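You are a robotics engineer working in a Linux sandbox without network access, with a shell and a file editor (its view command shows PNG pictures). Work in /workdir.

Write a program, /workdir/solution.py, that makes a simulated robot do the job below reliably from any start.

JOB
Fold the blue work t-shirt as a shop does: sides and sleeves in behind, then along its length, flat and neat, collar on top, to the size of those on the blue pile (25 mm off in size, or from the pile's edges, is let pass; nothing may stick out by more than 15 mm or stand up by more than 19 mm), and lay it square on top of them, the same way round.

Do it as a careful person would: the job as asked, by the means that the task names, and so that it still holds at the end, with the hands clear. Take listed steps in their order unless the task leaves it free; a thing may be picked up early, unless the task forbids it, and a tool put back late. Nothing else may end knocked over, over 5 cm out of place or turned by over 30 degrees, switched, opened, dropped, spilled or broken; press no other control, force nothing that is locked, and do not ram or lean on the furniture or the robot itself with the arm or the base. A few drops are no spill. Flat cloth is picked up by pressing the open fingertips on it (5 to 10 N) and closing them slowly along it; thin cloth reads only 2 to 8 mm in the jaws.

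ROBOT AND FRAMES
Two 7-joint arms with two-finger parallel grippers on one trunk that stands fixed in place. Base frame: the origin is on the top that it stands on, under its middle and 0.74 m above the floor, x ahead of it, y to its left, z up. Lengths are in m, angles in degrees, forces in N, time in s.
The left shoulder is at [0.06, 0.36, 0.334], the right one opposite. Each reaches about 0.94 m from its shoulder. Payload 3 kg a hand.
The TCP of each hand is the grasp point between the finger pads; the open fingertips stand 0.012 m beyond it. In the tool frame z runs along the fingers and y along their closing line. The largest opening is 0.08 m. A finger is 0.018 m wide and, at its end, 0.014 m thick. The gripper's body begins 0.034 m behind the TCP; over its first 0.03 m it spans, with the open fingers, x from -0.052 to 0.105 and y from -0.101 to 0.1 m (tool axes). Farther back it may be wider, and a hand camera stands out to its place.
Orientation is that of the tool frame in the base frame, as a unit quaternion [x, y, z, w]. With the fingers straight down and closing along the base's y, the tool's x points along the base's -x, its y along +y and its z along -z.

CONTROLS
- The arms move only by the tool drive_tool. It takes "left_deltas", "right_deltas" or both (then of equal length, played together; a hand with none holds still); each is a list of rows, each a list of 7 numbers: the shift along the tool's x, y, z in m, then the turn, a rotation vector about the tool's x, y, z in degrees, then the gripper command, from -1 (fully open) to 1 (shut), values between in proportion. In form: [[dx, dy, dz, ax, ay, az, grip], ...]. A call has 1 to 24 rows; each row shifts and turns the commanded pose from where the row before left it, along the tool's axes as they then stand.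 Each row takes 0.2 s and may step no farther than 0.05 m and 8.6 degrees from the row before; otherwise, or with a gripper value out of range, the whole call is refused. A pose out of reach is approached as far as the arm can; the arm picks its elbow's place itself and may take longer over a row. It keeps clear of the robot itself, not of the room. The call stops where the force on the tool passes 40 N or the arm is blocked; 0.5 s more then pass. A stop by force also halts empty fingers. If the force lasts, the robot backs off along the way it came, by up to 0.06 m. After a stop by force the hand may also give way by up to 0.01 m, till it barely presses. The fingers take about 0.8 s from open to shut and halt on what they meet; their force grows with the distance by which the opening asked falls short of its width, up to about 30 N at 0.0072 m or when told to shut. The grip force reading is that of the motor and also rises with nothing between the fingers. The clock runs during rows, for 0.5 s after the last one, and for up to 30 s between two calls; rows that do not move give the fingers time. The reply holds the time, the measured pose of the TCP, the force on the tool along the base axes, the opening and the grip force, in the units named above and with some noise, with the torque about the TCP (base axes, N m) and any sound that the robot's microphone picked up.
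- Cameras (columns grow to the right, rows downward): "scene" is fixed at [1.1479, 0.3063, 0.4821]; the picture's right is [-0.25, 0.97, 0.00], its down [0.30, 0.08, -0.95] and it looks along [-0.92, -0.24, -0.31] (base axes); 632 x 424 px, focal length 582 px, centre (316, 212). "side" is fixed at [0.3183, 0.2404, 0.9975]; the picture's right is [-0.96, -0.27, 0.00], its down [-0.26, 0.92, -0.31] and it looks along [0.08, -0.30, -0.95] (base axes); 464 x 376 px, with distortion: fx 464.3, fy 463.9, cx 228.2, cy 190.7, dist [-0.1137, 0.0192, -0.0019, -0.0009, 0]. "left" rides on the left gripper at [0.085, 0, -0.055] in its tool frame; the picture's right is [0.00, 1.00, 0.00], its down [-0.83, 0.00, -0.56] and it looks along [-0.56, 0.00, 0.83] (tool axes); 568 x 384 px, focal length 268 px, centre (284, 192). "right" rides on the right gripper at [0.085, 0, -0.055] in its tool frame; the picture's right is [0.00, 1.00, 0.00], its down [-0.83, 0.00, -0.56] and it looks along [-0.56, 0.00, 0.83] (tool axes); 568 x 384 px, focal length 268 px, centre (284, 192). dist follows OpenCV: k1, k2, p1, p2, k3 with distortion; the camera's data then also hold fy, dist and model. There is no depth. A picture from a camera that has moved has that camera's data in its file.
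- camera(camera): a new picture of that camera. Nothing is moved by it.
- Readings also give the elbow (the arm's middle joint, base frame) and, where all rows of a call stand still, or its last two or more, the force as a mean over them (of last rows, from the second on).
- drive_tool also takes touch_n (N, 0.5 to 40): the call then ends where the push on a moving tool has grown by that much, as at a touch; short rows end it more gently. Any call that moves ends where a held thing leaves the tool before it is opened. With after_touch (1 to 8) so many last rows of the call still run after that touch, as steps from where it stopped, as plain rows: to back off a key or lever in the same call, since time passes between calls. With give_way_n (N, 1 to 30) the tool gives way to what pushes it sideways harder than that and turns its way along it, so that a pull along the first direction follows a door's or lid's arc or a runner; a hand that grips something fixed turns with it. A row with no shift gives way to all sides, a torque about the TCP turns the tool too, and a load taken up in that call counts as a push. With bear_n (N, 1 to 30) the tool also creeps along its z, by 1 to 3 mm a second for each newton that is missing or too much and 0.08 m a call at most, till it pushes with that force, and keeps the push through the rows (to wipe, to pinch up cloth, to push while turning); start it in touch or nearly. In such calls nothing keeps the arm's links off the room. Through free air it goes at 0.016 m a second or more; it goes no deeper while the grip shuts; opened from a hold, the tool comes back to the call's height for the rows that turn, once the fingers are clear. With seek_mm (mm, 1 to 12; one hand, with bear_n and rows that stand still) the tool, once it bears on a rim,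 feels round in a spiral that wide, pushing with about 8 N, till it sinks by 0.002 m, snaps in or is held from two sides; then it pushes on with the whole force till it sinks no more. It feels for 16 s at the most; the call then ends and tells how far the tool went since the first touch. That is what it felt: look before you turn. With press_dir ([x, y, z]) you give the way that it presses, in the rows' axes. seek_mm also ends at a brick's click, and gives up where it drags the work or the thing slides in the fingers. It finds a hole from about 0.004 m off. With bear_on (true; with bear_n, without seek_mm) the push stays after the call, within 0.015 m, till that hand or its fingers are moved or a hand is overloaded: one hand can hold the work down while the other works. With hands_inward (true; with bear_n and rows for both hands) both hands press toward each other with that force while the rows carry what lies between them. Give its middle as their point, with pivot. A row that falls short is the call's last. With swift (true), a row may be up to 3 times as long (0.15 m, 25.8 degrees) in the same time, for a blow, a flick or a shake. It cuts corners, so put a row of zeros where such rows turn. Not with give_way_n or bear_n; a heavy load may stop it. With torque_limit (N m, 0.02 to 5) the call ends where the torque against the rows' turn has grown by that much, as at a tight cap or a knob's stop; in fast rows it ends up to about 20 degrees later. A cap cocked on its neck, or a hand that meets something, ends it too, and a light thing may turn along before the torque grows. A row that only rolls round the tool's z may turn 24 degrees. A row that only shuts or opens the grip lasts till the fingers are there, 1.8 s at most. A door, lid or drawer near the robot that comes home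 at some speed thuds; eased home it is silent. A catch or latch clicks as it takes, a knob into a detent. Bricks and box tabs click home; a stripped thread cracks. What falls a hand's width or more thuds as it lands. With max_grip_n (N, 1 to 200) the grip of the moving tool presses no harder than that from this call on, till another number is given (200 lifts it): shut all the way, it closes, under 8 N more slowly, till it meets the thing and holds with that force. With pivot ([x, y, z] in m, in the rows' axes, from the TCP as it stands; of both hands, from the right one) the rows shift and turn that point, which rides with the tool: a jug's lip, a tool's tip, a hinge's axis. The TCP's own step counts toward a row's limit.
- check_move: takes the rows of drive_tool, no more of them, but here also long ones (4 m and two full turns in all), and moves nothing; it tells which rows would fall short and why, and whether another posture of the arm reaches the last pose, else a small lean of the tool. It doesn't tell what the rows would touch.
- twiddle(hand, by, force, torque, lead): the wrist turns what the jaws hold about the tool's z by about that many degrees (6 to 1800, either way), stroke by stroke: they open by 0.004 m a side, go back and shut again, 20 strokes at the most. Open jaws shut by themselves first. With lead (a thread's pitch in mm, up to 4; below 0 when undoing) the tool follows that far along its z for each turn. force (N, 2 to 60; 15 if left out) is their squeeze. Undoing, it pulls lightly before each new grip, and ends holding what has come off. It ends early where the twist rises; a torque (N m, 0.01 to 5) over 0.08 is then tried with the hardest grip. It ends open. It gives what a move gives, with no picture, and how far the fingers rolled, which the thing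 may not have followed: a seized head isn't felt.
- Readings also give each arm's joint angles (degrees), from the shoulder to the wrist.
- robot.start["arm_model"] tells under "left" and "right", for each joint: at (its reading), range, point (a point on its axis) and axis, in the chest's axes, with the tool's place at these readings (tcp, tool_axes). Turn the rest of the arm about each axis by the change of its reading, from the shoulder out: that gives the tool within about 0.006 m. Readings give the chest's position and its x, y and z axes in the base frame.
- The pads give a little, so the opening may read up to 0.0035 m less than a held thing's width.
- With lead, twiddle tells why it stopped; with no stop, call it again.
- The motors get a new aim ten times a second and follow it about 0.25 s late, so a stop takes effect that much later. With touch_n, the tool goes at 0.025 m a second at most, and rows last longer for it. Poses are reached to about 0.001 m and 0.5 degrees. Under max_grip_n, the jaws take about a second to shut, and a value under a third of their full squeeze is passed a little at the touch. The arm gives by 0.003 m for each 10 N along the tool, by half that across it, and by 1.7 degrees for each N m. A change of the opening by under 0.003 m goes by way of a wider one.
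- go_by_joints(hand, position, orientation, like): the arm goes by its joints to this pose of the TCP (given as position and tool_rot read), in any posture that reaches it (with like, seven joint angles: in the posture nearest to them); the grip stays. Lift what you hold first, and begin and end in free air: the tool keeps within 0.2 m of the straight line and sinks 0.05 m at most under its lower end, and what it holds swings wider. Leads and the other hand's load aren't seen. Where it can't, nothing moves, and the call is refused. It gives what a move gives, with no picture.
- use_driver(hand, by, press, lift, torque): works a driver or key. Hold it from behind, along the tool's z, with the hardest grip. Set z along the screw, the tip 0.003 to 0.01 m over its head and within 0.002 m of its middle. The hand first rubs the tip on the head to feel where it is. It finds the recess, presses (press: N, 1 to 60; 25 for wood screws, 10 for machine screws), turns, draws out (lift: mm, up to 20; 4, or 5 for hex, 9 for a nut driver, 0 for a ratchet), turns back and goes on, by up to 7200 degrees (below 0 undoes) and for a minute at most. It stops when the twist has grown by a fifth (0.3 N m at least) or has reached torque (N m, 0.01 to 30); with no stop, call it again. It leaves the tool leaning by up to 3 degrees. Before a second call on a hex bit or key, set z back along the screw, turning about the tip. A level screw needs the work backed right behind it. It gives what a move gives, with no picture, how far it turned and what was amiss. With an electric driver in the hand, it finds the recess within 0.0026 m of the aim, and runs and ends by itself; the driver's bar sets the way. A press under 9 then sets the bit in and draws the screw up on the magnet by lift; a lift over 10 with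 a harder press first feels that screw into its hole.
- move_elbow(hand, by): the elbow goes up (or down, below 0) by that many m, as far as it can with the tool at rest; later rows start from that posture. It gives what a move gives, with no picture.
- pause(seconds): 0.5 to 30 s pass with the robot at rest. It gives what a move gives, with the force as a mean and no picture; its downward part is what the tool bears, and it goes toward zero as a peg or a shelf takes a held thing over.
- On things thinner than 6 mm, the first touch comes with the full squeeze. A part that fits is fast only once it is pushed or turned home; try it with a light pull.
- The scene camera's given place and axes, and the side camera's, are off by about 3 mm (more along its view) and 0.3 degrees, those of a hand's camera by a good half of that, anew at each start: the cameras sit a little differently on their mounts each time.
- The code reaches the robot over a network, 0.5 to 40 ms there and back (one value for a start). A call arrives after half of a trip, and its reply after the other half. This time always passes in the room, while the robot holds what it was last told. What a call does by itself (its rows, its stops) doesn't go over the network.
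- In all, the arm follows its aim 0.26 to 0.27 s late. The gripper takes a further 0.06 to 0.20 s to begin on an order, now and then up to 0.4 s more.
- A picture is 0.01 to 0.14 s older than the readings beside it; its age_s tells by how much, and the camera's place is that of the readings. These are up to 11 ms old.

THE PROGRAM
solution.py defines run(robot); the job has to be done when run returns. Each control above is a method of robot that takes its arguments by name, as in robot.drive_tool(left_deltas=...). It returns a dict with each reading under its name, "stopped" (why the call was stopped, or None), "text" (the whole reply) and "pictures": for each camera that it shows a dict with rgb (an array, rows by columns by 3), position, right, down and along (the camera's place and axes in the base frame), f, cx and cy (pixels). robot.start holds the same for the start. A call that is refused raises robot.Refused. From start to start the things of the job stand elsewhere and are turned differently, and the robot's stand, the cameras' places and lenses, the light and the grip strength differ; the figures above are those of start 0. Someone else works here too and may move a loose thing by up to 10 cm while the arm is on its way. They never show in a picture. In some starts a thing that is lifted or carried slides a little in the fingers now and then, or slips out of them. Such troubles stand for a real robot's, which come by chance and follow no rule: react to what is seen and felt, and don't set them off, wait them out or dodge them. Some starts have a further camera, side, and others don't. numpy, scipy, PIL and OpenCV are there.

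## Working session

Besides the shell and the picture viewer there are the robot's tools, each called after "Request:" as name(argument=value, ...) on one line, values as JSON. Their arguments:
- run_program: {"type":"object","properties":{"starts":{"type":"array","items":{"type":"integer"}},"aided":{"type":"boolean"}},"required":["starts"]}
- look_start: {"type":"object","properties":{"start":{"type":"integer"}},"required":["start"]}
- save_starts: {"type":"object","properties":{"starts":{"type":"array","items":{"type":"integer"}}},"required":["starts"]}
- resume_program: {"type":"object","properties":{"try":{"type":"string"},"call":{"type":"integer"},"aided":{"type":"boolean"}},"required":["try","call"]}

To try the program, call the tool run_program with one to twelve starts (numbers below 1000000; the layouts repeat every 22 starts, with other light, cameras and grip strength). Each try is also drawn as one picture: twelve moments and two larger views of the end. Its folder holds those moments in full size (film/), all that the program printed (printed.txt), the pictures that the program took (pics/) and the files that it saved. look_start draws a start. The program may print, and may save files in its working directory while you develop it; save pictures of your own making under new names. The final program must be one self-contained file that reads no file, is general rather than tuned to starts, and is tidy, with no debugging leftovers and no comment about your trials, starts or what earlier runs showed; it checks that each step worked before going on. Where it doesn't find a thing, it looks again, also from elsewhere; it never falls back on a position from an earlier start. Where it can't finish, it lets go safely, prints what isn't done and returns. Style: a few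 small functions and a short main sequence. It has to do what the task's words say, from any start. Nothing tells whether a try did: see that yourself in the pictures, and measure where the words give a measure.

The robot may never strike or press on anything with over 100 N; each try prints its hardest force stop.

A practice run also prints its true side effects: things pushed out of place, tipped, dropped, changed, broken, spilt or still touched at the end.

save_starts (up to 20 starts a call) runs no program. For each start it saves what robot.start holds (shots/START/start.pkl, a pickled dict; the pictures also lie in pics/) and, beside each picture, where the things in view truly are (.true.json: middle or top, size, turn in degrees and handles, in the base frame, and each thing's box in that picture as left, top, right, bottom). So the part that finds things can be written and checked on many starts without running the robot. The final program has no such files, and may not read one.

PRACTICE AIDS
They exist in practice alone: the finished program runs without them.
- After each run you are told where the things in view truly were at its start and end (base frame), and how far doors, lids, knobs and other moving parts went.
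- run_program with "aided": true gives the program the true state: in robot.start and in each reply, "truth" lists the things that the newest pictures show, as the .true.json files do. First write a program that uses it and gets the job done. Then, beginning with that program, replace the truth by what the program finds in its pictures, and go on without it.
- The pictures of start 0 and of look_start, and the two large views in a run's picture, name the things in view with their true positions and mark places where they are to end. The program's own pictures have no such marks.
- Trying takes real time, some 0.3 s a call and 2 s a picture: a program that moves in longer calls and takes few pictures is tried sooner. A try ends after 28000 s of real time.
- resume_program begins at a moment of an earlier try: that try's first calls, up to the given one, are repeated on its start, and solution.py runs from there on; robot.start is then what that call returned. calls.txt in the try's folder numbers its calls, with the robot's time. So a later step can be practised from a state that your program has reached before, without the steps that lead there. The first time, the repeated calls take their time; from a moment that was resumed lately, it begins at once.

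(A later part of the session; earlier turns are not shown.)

Request:
run_program(starts=[0,1,2,3,4,7,11,12,13,15,19,21], aided=true)

```text
start 0: the program ran to its end; ended at 12 s after 5 calls; force stops 1, the hardest at 40 N; side effects: crew pile was pushed out of place; picture: runs/019_start0/film.png
truly, at the start (base frame, m): blue work t-shirt middle [0.313, 0.057, 0.016], its own corners (two of the hem, then the upper outer ends) [[0.307, -0.207, 0.002], [0.347, 0.244, 0.002], [0.387, 0.236, 0.029], [0.187, -0.102, 0.001]], the middle of its top edge [0.14, 0.18, 0.002], 45% lying open; folded work t-shirt middle [0.305, 0.6, 0.029], turned 96.0 degrees; folded work t-shirt middle [0.291, 0.588, 0.009], turned 94.0 degrees
truly, at the end (base frame, m): blue work t-shirt middle [0.313, 0.057, 0.016], its own corners (two of the hem, then the upper outer ends) [[0.307, -0.207, 0.002], [0.347, 0.244, 0.002], [0.387, 0.236, 0.029], [0.187, -0.102, 0.001]], the middle of its top edge [0.14, 0.18, 0.002], 45% lying open; folded work t-shirt middle [0.179, 0.714, 0.009], turned 166.0 degrees; folded work t-shirt middle [0.176, 0.73, 0.029], turned 168.0 degrees

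start 1: the program ran to its end; ended at 8 s after 4 calls; force stops 1, the hardest at 40 N; side effects: none; picture: runs/019_start1/film.png
truly, at the start (base frame, m): blue work t-shirt middle [0.343, 0.13, 0.016], its own corners (two of the hem, then the upper outer ends) [[0.287, -0.128, 0.002], [0.412, 0.307, 0.002], [0.45, 0.292, 0.029], [0.19, -0.001, 0.001]], the middle of its top edge [0.197, 0.284, 0.002], 45% lying open; folded work t-shirt middle [0.267, 0.69, 0.029], turned 104.0 degrees; folded work t-shirt middle [0.255, 0.679, 0.009], turned 101.0 degrees
truly, at the end (base frame, m): blue work t-shirt middle [0.343, 0.13, 0.016], its own corners (two of the hem, then the upper outer ends) [[0.287, -0.128, 0.002], [0.412, 0.307, 0.002], [0.45, 0.292, 0.029], [0.19, -0.001, 0.001]], the middle of its top edge [0.197, 0.284, 0.002], 45% lying open; folded work t-shirt middle [0.252, 0.695, 0.009], turned 106.0 degrees; folded work t-shirt middle [0.263, 0.702, 0.029], turned 108.0 degrees

start 2: the program ran to its end; ended at 7 s after 4 calls; force stops 1, the hardest at 40 N; side effects: none; picture: runs/019_start2/film.png
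truly, at the start (base frame, m): blue work t-shirt middle [0.349, 0.15, 0.016], its own corners (two of the hem, then the upper outer ends) [[0.364, -0.114, 0.002], [0.367, 0.339, 0.002], [0.408, 0.335, 0.029], [0.237, -0.018, 0.001]], the middle of its top edge [0.166, 0.258, 0.002], 45% lying open; folded work t-shirt middle [0.201, 0.612, 0.029], turned 91.0 degrees; folded work t-shirt middle [0.184, 0.607, 0.009], turned 88.0 degrees
truly, at the end (base frame, m): blue work t-shirt middle [0.349, 0.15, 0.016], its own corners (two of the hem, then the upper outer ends) [[0.364, -0.114, 0.002], [0.367, 0.339, 0.002], [0.408, 0.335, 0.029], [0.237, -0.018, 0.001]], the middle of its top edge [0.166, 0.258, 0.002], 45% lying open; folded work t-shirt middle [0.184, 0.61, 0.009], turned 90.0 degrees; folded work t-shirt middle [0.199, 0.617, 0.029], turned 93.0 degrees

start 3: the program ran to its end; ended at 57 s after 28 calls; force stops 0; side effects: crew pile was pushed out of place; picture: runs/019_start3/film.png
truly, at the start (base frame, m): blue work t-shirt middle [0.351, 0.114, 0.016], its own corners (two of the hem, then the upper outer ends) [[0.356, -0.15, 0.002], [0.377, 0.302, 0.002], [0.417, 0.297, 0.029], [0.232, -0.05, 0.001]], the middle of its top edge [0.173, 0.229, 0.002], 45% lying open; folded work t-shirt middle [0.234, 0.637, 0.029], turned 100.0 degrees; folded work t-shirt middle [0.22, 0.622, 0.009], turned 98.0 degrees
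truly, at the end (base frame, m): blue work t-shirt middle [0.351, 0.114, 0.016], its own corners (two of the hem, then the upper outer ends) [[0.356, -0.15, 0.002], [0.377, 0.302, 0.002], [0.417, 0.297, 0.029], [0.232, -0.05, 0.001]], the middle of its top edge [0.173, 0.229, 0.002], 45% lying open; folded work t-shirt middle [0.224, 0.638, 0.009], turned 103.0 degrees; folded work t-shirt middle [0.372, 0.645, 0.029], turned 162.0 degrees

start 4: the program ran to its end; ended at 12 s after 5 calls; force stops 1, the hardest at 40 N; side effects: crew pile was pushed out of place; picture: runs/019_start4/film.png
truly, at the start (base frame, m): blue work t-shirt middle [0.348, 0.133, 0.016], its own corners (two of the hem, then the upper outer ends) [[0.319, -0.129, 0.002], [0.399, 0.317, 0.002], [0.438, 0.306, 0.029], [0.209, -0.014, 0.001]], the middle of its top edge [0.187, 0.271, 0.002], 45% lying open; folded work t-shirt middle [0.314, 0.7, 0.029], turned 82.0 degrees; folded work t-shirt middle [0.298, 0.701, 0.009], turned 79.0 degrees
truly, at the end (base frame, m): blue work t-shirt middle [0.348, 0.133, 0.016], its own corners (two of the hem, then the upper outer ends) [[0.319, -0.129, 0.002], [0.399, 0.317, 0.002], [0.438, 0.306, 0.029], [0.209, -0.014, 0.001]], the middle of its top edge [0.187, 0.271, 0.002], 45% lying open; folded work t-shirt middle [0.264, 0.821, 0.009], turned 130.0 degrees; folded work t-shirt middle [0.267, 0.828, 0.029], turned 132.0 degrees

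start 7: the program ran to its end; ended at 55 s after 28 calls; force stops 0; side effects: crew pile was pushed out of place; picture: runs/019_start7/film.png
truly, at the start (base frame, m): blue work t-shirt middle [0.356, 0.062, 0.016], its own corners (two of the hem, then the upper outer ends) [[0.352, -0.202, 0.002], [0.388, 0.249, 0.002], [0.428, 0.242, 0.029], [0.231, -0.097, 0.001]], the middle of its top edge [0.182, 0.184, 0.002], 45% lying open; folded work t-shirt middle [0.258, 0.623, 0.029], turned 105.0 degrees; folded work t-shirt middle [0.246, 0.613, 0.009], turned 102.0 degrees
truly, at the end (base frame, m): blue work t-shirt middle [0.356, 0.062, 0.016], its own corners (two of the hem, then the upper outer ends) [[0.352, -0.202, 0.002], [0.388, 0.249, 0.002], [0.428, 0.242, 0.029], [0.231, -0.097, 0.001]], the middle of its top edge [0.182, 0.184, 0.002], 45% lying open; folded work t-shirt middle [0.374, 0.592, 0.029], turned 165.0 degrees; folded work t-shirt middle [0.256, 0.612, 0.009], turned 104.0 degrees

start 11: the program ran to its end; ended at 58 s after 28 calls; force stops 0; side effects: crew pile was pushed out of place; picture: runs/019_start11/film.png
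truly, at the start (base frame, m): blue work t-shirt middle [0.338, 0.137, 0.016], its own corners (two of the hem, then the upper outer ends) [[0.342, -0.127, 0.002], [0.364, 0.325, 0.002], [0.405, 0.319, 0.029], [0.219, -0.027, 0.001]], the middle of its top edge [0.16, 0.253, 0.002], 45% lying open; folded work t-shirt middle [0.202, 0.625, 0.029], turned 92.0 degrees; folded work t-shirt middle [0.185, 0.619, 0.009], turned 89.0 degrees
truly, at the end (base frame, m): blue work t-shirt middle [0.338, 0.137, 0.016], its own corners (two of the hem, then the upper outer ends) [[0.342, -0.127, 0.002], [0.364, 0.325, 0.002], [0.405, 0.319, 0.029], [0.219, -0.027, 0.001]], the middle of its top edge [0.16, 0.253, 0.002], 45% lying open; folded work t-shirt middle [0.189, 0.624, 0.009], turned 96.0 degrees; folded work t-shirt middle [0.376, 0.635, 0.029], turned 164.0 degrees

start 12: the program ran to its end; ended at 25 s after 10 calls; force stops 1, the hardest at 40 N; side effects: crew pile was pushed out of place; picture: runs/019_start12/film.png
truly, at the start (base frame, m): blue work t-shirt middle [0.345, 0.059, 0.016], its own corners (two of the hem, then the upper outer ends) [[0.307, -0.203, 0.002], [0.401, 0.24, 0.002], [0.44, 0.228, 0.029], [0.201, -0.084, 0.001]], the middle of its top edge [0.188, 0.202, 0.002], 45% lying open; folded work t-shirt middle [0.337, 0.612, 0.029], turned 88.0 degrees; folded work t-shirt middle [0.32, 0.611, 0.009], turned 86.0 degrees
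truly, at the end (base frame, m): blue work t-shirt middle [0.345, 0.059, 0.016], its own corners (two of the hem, then the upper outer ends) [[0.307, -0.203, 0.002], [0.401, 0.24, 0.002], [0.44, 0.228, 0.029], [0.201, -0.084, 0.001]], the middle of its top edge [0.188, 0.202, 0.002], 45% lying open; folded work t-shirt middle [0.358, 0.731, 0.009], turned 180.0 degrees; folded work t-shirt middle [0.36, 0.746, 0.029], turned -179.0 degrees

start 13: the program ran to its end; ended at 8 s after 4 calls; force stops 1, the hardest at 40 N; side effects: none; picture: runs/019_start13/film.png
truly, at the start (base frame, m): blue work t-shirt middle [0.349, 0.088, 0.016], its own corners (two of the hem, then the upper outer ends) [[0.338, -0.176, 0.002], [0.386, 0.274, 0.002], [0.425, 0.266, 0.029], [0.22, -0.068, 0.001]], the middle of its top edge [0.177, 0.214, 0.002], 45% lying open; folded work t-shirt middle [0.333, 0.617, 0.029], turned 82.0 degrees; folded work t-shirt middle [0.317, 0.618, 0.009], turned 79.0 degrees
truly, at the end (base frame, m): blue work t-shirt middle [0.349, 0.088, 0.016], its own corners (two of the hem, then the upper outer ends) [[0.338, -0.176, 0.002], [0.386, 0.274, 0.002], [0.425, 0.266, 0.029], [0.22, -0.068, 0.001]], the middle of its top edge [0.177, 0.214, 0.002], 45% lying open; folded work t-shirt middle [0.316, 0.633, 0.009], turned 83.0 degrees; folded work t-shirt middle [0.333, 0.63, 0.029], turned 86.0 degrees

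start 15: the program ran to its end; ended at 58 s after 28 calls; force stops 0; side effects: crew pile was pushed out of place; picture: runs/019_start15/film.png
truly, at the start (base frame, m): blue work t-shirt middle [0.366, 0.063, 0.016], its own corners (two of the hem, then the upper outer ends) [[0.366, -0.201, 0.002], [0.395, 0.251, 0.002], [0.435, 0.244, 0.029], [0.244, -0.098, 0.001]], the middle of its top edge [0.19, 0.182, 0.002], 45% lying open; folded work t-shirt middle [0.226, 0.6, 0.029], turned 83.0 degrees; folded work t-shirt middle [0.21, 0.602, 0.009], turned 81.0 degrees
truly, at the end (base frame, m): blue work t-shirt middle [0.366, 0.063, 0.016], its own corners (two of the hem, then the upper outer ends) [[0.366, -0.201, 0.002], [0.395, 0.251, 0.002], [0.435, 0.244, 0.029], [0.244, -0.098, 0.001]], the middle of its top edge [0.19, 0.182, 0.002], 45% lying open; folded work t-shirt middle [0.231, 0.611, 0.009], turned 87.0 degrees; folded work t-shirt middle [0.362, 0.591, 0.029], turned 174.0 degrees

start 19: the program ran to its end; ended at 55 s after 28 calls; force stops 0; side effects: crew pile was pushed out of place; picture: runs/019_start19/film.png
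truly, at the start (base frame, m): blue work t-shirt middle [0.347, 0.095, 0.016], its own corners (two of the hem, then the upper outer ends) [[0.388, -0.166, 0.002], [0.348, 0.285, 0.002], [0.389, 0.285, 0.029], [0.252, -0.083, 0.001]], the middle of its top edge [0.155, 0.185, 0.002], 45% lying open; folded work t-shirt middle [0.3, 0.603, 0.029], turned 79.0 degrees; folded work t-shirt middle [0.285, 0.601, 0.009], turned 77.0 degrees
truly, at the end (base frame, m): blue work t-shirt middle [0.347, 0.095, 0.016], its own corners (two of the hem, then the upper outer ends) [[0.388, -0.166, 0.002], [0.348, 0.285, 0.002], [0.389, 0.285, 0.029], [0.252, -0.083, 0.001]], the middle of its top edge [0.155, 0.185, 0.002], 45% lying open; folded work t-shirt middle [0.312, 0.591, 0.029], turned 177.0 degrees; folded work t-shirt middle [0.29, 0.602, 0.009], turned 85.0 degrees

start 21: the program ran to its end; ended at 7 s after 4 calls; force stops 1, the hardest at 40 N; side effects: none; picture: runs/019_start21/film.png
truly, at the start (base frame, m): blue work t-shirt middle [0.377, 0.165, 0.016], its own corners (two of the hem, then the upper outer ends) [[0.432, -0.094, 0.002], [0.367, 0.354, 0.002], [0.407, 0.356, 0.029], [0.292, -0.019, 0.001]], the middle of its top edge [0.18, 0.244, 0.002], 45% lying open; folded work t-shirt middle [0.287, 0.66, 0.029], turned 83.0 degrees; folded work t-shirt middle [0.27, 0.661, 0.009], turned 80.0 degrees
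truly, at the end (base frame, m): blue work t-shirt middle [0.377, 0.165, 0.016], its own corners (two of the hem, then the upper outer ends) [[0.432, -0.094, 0.002], [0.367, 0.354, 0.002], [0.407, 0.356, 0.029], [0.292, -0.019, 0.001]], the middle of its top edge [0.18, 0.244, 0.002], 45% lying open; folded work t-shirt middle [0.27, 0.662, 0.009], turned 81.0 degrees; folded work t-shirt middle [0.286, 0.66, 0.029], turned 83.0 degrees
```

```bash
cd /workdir && for s in 0 1 2 4 12 13 21; do echo == $s; grep -v '^  File\|^    [a-z^]\|Traceback' runs/019_start$s/log.txt | cut -c1-330; done; cat runs/019_start1/calls.txt; for s in 0 1 3 4 6 7 10 14; do echo == $s; head -1 runs/018_start$s/log.txt; grep -A1 'pushed\|stopped' runs/018_start$s/log.txt | grep '^   l' | cut -c1-80; done
```

```text
== 0
0.019
[1 2s 2.3] see_pile:252 J l[0.41,0.651,0.48] F0 w80.1 q[-29,0,-2,96,-18,113,-34]
  pic 0 left see_pile:253 (0.058, [[0.481, 0.238, 0.016], [0.287, 0.332, 0.004], [0.063, -0.04, 0.002], [0.367, -0.182, 0.018]])
[3 4s 5.1] push:287 J l[0.463,0.439,0.14] F1 w80.1 q[-17,-1,6,155,0,27,-95]
[4 10s 8.8] push:288  l[0.481,0.626,0.019] F0 w54.8 q[-26,29,-5,135,8,16,-90]
[5 15s 12.1] push:288  l[0.357,0.832,0.021] F1 w54.8 q[-41,35,-15,122,21,25,-77]
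    ! stopped in row 14 (left hand): the force on the tool passed its limit at 40 N (the readings are from after the stop); the commanded pose is now the measured one
                ~^^^^
                                                            ~~~~~~~~~^^^^^^^^^^^
    ~~~~^^^^^^^^^^^^^^^^^^^^^^^^
    ~~~~~~~~^^^^^^^^^^^^^^^^^^^^^^^^^^^^^^^^^^^^^^^^^^^^^^^^^^^^^^^^^^
    ~~~~~~~^^^^^^^^^^^^^^^^^^^^^^^^^^^^^^^^^^^^^^^^
    ~~~~~~~~~~~^^^^^^^^^^^^^^^^^^^^^^^^^^^^^^^
fold.Trouble: stopped in row 14 (left hand): the force on the tool passed its limit at 40 N (the readings are from after the stop); the commanded pose is now the measured one

== 1
0.022
[1 2s 2.3] see_pile:252 J l[0.41,0.65,0.48] F1 w80.2 q[-35,0,4,96,-18,113,-34]
  pic 0 left see_pile:253 (0.058, [[0.543, 0.277, 0.016], [0.37, 0.405, 0.004], [0.08, 0.083, 0.002], [0.351, -0.114, 0.019]])
[3 5s 5.1] push:287 J l[0.446,0.552,0.14] F1 w80.2 q[-31,2,5,151,-1,28,-102]
[4 7s 7.5] push:288  l[0.444,0.594,0.022] F1 w56.5 q[-31,24,0,144,2,12,-105]
    ! stopped in row 10 (left hand): the force on the tool passed its limit at 40 N (the readings are from after the stop); the commanded pose is now the measured one
                ~^^^^
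                                                            ~~~~~~~~~^^^^^^^^^^^
    ~~~~^^^^^^^^^^^^^^^^^^^^^^^^
    ~~~~~~~~^^^^^^^^^^^^^^^^^^^^^^^^^^^^^^^^^^^^^^^^^^^^^^^^^^^^^^^^^^
    ~~~~~~~^^^^^^^^^^^^^^^^^^^^^^^^^^^^^^^^^^^^^^^^
    ~~~~~~~~~~~^^^^^^^^^^^^^^^^^^^^^^^^^^^^^^^
fold.Trouble: stopped in row 10 (left hand): the force on the tool passed its limit at 40 N (the readings are from after the stop); the commanded pose is now the measured one

== 2
0.025
[1 2s 2.1] see_pile:252 J l[0.41,0.65,0.48] F1 w79.9 q[-27,0,-4,96,-18,113,-34]
  pic 0 left see_pile:253 (0.058, [[0.496, 0.352, 0.014], [0.29, 0.415, 0.003], [0.108, 0.033, 0.002], [0.423, -0.083, 0.019]])
[3 5s 4.9] push:287 J l[0.375,0.438,0.14] F1 w79.9 q[24,-18,-45,167,-25,31,-86]
[4 7s 7.4] push:288  l[0.352,0.466,0.027] F1 w52.1 q[8,16,-14,163,59,5,-151]
    ! stopped in row 10 (left hand): the force on the tool passed its limit at 40 N (the readings are from after the stop); the commanded pose is now the measured one
                ~^^^^
                                                            ~~~~~~~~~^^^^^^^^^^^
    ~~~~^^^^^^^^^^^^^^^^^^^^^^^^
    ~~~~~~~~^^^^^^^^^^^^^^^^^^^^^^^^^^^^^^^^^^^^^^^^^^^^^^^^^^^^^^^^^^
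    ~~~~~~~^^^^^^^^^^^^^^^^^^^^^^^^^^^^^^^^^^^^^^^^
    ~~~~~~~~~~~^^^^^^^^^^^^^^^^^^^^^^^^^^^^^^^
fold.Trouble: stopped in row 10 (left hand): the force on the tool passed its limit at 40 N (the readings are from after the stop); the commanded pose is now the measured one

== 4
0.019
[1 1s 2.6] see_pile:252 J l[0.41,0.65,0.48] F0 w80.1 q[-29,0,-2,96,-18,113,-34]
  pic 0 left see_pile:253 (0.058, [[0.532, 0.3, 0.016], [0.346, 0.41, 0.004], [0.091, 0.059, 0.002], [0.382, -0.109, 0.019]])
[3 4s 5.5] push:287 J l[0.424,0.502,0.14] F1 w80.1 q[-21,-4,0,158,0,26,-120]
[4 10s 9.9] push:288  l[0.497,0.731,0.019] F1 w58.0 q[-30,36,-10,119,13,26,-107]
[5 12s 11.5] push:288  l[0.48,0.809,0.019] F1 w58.0 q[-34,41,-12,110,16,31,-100]
    ! stopped in row 6 (left hand): the force on the tool passed its limit at 40 N (the readings are from after the stop); the commanded pose is now the measured one
                ~^^^^
                                                            ~~~~~~~~~^^^^^^^^^^^
    ~~~~^^^^^^^^^^^^^^^^^^^^^^^^
    ~~~~~~~~^^^^^^^^^^^^^^^^^^^^^^^^^^^^^^^^^^^^^^^^^^^^^^^^^^^^^^^^^^
    ~~~~~~~^^^^^^^^^^^^^^^^^^^^^^^^^^^^^^^^^^^^^^^^
    ~~~~~~~~~~~^^^^^^^^^^^^^^^^^^^^^^^^^^^^^^^
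fold.Trouble: stopped in row 6 (left hand): the force on the tool passed its limit at 40 N (the readings are from after the stop); the commanded pose is now the measured one

== 12
0.019
[1 1s 2.2] see_pile:252 J l[0.41,0.651,0.48] F0 w80.1 q[-19,0,-12,96,-18,113,-33]
  pic 0 left see_pile:253 (0.058, [[0.534, 0.219, 0.016], [0.34, 0.33, 0.003], [0.086, -0.007, 0.002], [0.371, -0.185, 0.019]])
[3 5s 5.1] push:287 J l[0.469,0.431,0.14] F2 w80.1 q[-8,-1,-2,154,0,27,-102]
[4 11s 9.2] push:288  l[0.515,0.646,0.019] F2 w54.1 q[-24,32,-6,127,10,21,-94]
[5 17s 13.2] push:288  l[0.39,0.877,0.02] F1 w54.1 q[-39,42,-18,110,24,31,-73]
[6 19s 14.7] push:289  l[0.392,0.877,0.14] F1 w54.1 q[-35,28,-24,113,16,42,-68]
[7 20s 17.1] see_pile:252 J l[0.345,0.68,0.48] F0 w54.1 q[-69,-8,29,105,-18,108,-43]
  pic 1 left see_pile:253 (0.058, [[0.534, 0.219, 0.016], [0.34, 0.33, 0.003], [0.086, -0.007, 0.002], [0.371, -0.185, 0.019]])
[9 23s 20.7] push:287 J l[0.022,0.786,0.14] F1 w54.1 q[-91,1,-4,151,0,28,74]
[10 28s 24.8] push:288  l[0.206,0.731,0.019] F2 w80.0 q[-61,21,-5,153,12,7,102]
    ! stopped in row 19 (left hand): the force on the tool passed its limit at 40 N (the readings are from after the stop); the commanded pose is now the measured one
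                ~^^^^
                                                            ~~~~~~~~~^^^^^^^^^^^
    ~~~~^^^^^^^^^^^^^^^^^^^^^^^^
    ~~~~~~~~^^^^^^^^^^^^^^^^^^^^^^^^^^^^^^^^^^^^^^^^^^^^^^^^^^^^^^^^^^
    ~~~~~~~^^^^^^^^^^^^^^^^^^^^^^^^^^^^^^^^^^^^^^^^
    ~~~~~~~~~~~^^^^^^^^^^^^^^^^^^^^^^^^^^^^^^^
fold.Trouble: stopped in row 19 (left hand): the force on the tool passed its limit at 40 N (the readings are from after the stop); the commanded pose is now the measured one

== 13
0.022
[1 2s 2.1] see_pile:252 J l[0.41,0.65,0.48] F1 w79.6 q[-28,0,-3,96,-18,113,-34]
  pic 0 left see_pile:253 (0.058, [[0.52, 0.267, 0.016], [0.316, 0.357, 0.003], [0.098, -0.005, 0.002], [0.4, -0.151, 0.019]])
[3 5s 5.0] push:287 J l[0.438,0.42,0.14] F2 w79.6 q[-5,-5,-4,159,-1,26,-108]
[4 7s 7.5] push:288  l[0.452,0.462,0.022] F1 w56.9 q[-12,21,-2,152,4,8,-114]
    ! stopped in row 11 (left hand): the force on the tool passed its limit at 40 N (the readings are from after the stop); the commanded pose is now the measured one
                ~^^^^
                                                            ~~~~~~~~~^^^^^^^^^^^
    ~~~~^^^^^^^^^^^^^^^^^^^^^^^^
    ~~~~~~~~^^^^^^^^^^^^^^^^^^^^^^^^^^^^^^^^^^^^^^^^^^^^^^^^^^^^^^^^^^
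    ~~~~~~~^^^^^^^^^^^^^^^^^^^^^^^^^^^^^^^^^^^^^^^^
    ~~~~~~~~~~~^^^^^^^^^^^^^^^^^^^^^^^^^^^^^^^
fold.Trouble: stopped in row 11 (left hand): the force on the tool passed its limit at 40 N (the readings are from after the stop); the commanded pose is now the measured one

== 21
0.022
[1 1s 2.0] see_pile:252 J l[0.41,0.65,0.48] F1 w80.3 q[-27,0,-4,96,-18,113,-34]
  pic 0 left see_pile:253 (0.058, [[0.486, -0.054, 0.019], [0.492, 0.387, 0.014], [0.279, 0.417, 0.003], [0.157, 0.013, 0.002]])
[3 4s 4.9] push:287 J l[0.395,0.461,0.14] F1 w80.3 q[21,-13,-42,165,-20,27,-101]
[4 6s 7.2] push:288  l[0.401,0.486,0.021] F0 w58.8 q[6,20,-16,156,48,8,-153]
    ! stopped in row 10 (left hand): the force on the tool passed its limit at 40 N (the readings are from after the stop); the commanded pose is now the measured one
                ~^^^^
                                                            ~~~~~~~~~^^^^^^^^^^^
    ~~~~^^^^^^^^^^^^^^^^^^^^^^^^
    ~~~~~~~~^^^^^^^^^^^^^^^^^^^^^^^^^^^^^^^^^^^^^^^^^^^^^^^^^^^^^^^^^^
    ~~~~~~~^^^^^^^^^^^^^^^^^^^^^^^^^^^^^^^^^^^^^^^^
    ~~~~~~~~~~~^^^^^^^^^^^^^^^^^^^^^^^^^^^^^^^
fold.Trouble: stopped in row 10 (left hand): the force on the tool passed its limit at 40 N (the readings are from after the stop); the commanded pose is now the measured one

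1 2.3 s go_by_joints
2 2.3 s camera
3 5.1 s go_by_joints
4 7.5 s drive_tool
== 0
{'side': 0, 's': 0.11, 'R': None, 'w': 0, 'l': 0, 'z': 0.016}
   l [0.45, 0.71, 0.016] F [1.2, 0.1, 1.1] w 0.0 q [-42, 32, 0, 130, 0, 19, -38]
   l [0.421, 0.707, 0.016] F [0.0, 0.3, 0.3] w 0.0 q [-44, 29, 0, 134, 0, 16, -4
   l [0.396, 0.71, 0.018] F [10.0, 9.9, -1.0] w 0.0 q [-46, 28, 0, 138, 0, 14, -
   l [0.363, 0.706, 0.017] F [15.4, 15.7, -1.1] w 0.0 q [-49, 26, 0, 142, 0, 11,
== 1
{'side': 90, 's': 0.15, 'R': None, 'w': 0, 'l': 0, 'z': 0.016}
   l [0.377, 0.831, 0.017] F [-0.3, 1.9, -0.3] w 0.0005 q [-57, 36, 1, 121, -1, 
   l [0.384, 0.8, 0.017] F [0.4, 1.0, -0.1] w 0.0005 q [-54, 34, 0, 125, -1, 21,
   l [0.39, 0.771, 0.015] F [-0.2, -0.1, 0.5] w 0.0005 q [-52, 32, 1, 129, -1, 1
   l [0.396, 0.743, 0.016] F [-0.5, 0.8, -0.4] w 0.0005 q [-49, 30, 0, 133, -1, 
== 3
{'side': 0, 's': 0.08, 'R': 0.3, 'w': 0.08, 'l': 0, 'z': 0.016}
   l [0.332, 0.748, 0.016] F [0.5, 1.6, -0.8] w 0.0798 q [-51, 27, -3, 140, 5, 1
   l [0.261, 0.757, 0.019] F [8.1, 12.0, 1.8] w 0.0798 q [-58, 24, -4, 145, 9, 1
   l [0.199, 0.756, 0.026] F [33.3, 4.0, 48.2] w 0.0798 q [-64, 21, -4, 150, 12,
== 4
{'side': 90, 's': 0.12, 'R': 0.15, 'w': 0.08, 'l': 0, 'z': 0.016}
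   l [0.457, 0.777, 0.015] F [0.4, 0.5, -0.2] w 0.0801 q [-47, 37, 1, 119, -2, 2
   l [0.464, 0.723, 0.017] F [1.0, 1.3, 0.4] w 0.0801 q [-46, 33, 3, 126, -4, 21
   l [0.454, 0.67, 0.016] F [2.3, 0.9, -0.7] w 0.08 q [-43, 30, 4, 134, -8, 17, 
   l [0.442, 0.616, 0.014] F [-0.8, -0.8, 0.0] w 0.0801 q [-41, 26, 5, 142, -11,
== 6
{'side': 0, 's': 0.09, 'R': 0.15, 'w': 0.08, 'l': 0, 'z': 0.016}
   l [0.439, 0.724, 0.017] F [0.2, 0.0, -0.5] w 0.0799 q [-40, 32, -3, 130, 5, 1
   l [0.388, 0.744, 0.015] F [0.5, 0.3, 0.7] w 0.0799 q [-43, 30, -5, 133, 8, 17
   l [0.336, 0.757, 0.017] F [4.1, 6.2, -0.3] w 0.0799 q [-47, 28, -6, 138, 12, 
   l [0.286, 0.761, 0.021] F [10.1, 22.1, 1.3] w 0.0799 q [-50, 26, -8, 142, 14,
== 7
{'side': 0, 's': 0.05, 'R': None, 'w': 0, 'l': -10, 'z': 0.016}
   l [0.4, 0.697, 0.018] F [1.7, 0.2, 0.9] w 0.0001 q [-54, 28, 11, 143, 19, 1, 
   l [0.374, 0.696, 0.018] F [12.6, 11.5, -0.1] w 0.0001 q [-59, 27, 13, 146, 19
   l [0.343, 0.682, 0.019] F [14.2, 4.0, 12.8] w 0.0001 q [-66, 25, 18, 151, 18,
   l [0.331, 0.681, 0.014] F [0.1, -0.9, 0.9] w 0.004 q [-68, 26, 18, 152, 18, -
== 10
{'side': 0, 's': 0.0, 'R': None, 'w': 0.08, 'l': 0, 'z': 0.02}
   l [0.407, 0.608, 0.02] F [0.7, 0.0, 1.4] w 0.08 q [-35, 23, -1, 148, 1, 8, -4
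   l [0.378, 0.609, 0.02] F [0.9, -0.2, 1.2] w 0.08 q [-38, 21, 0, 152, 1, 7, -4
   l [0.348, 0.611, 0.02] F [1.3, -0.1, 1.0] w 0.08 q [-40, 20, -1, 156, 0, 4, -
   l [0.317, 0.613, 0.02] F [1.8, -0.4, 0.4] w 0.08 q [-45, 18, 1, 160, 0, 2, -4
== 14
{'side': 90, 's': 0.12, 'R': 0.2, 'w': 0.08, 'l': -10, 'z': 0.017}
   l [0.422, 0.785, 0.017] F [0.2, 1.3, 2.0] w 0.0803 q [-47, 34, -4, 127, -20, 
   l [0.44, 0.726, 0.017] F [-0.8, 1.4, 0.2] w 0.0803 q [-41, 32, -5, 133, -24, 
   l [0.445, 0.664, 0.018] F [0.1, 1.7, -0.1] w 0.0803 q [-36, 29, -6, 140, -27,
   l [0.44, 0.602, 0.016] F [-0.1, 0.3, 0.6] w 0.0803 q [-25, 27, -12, 147, -32,
```

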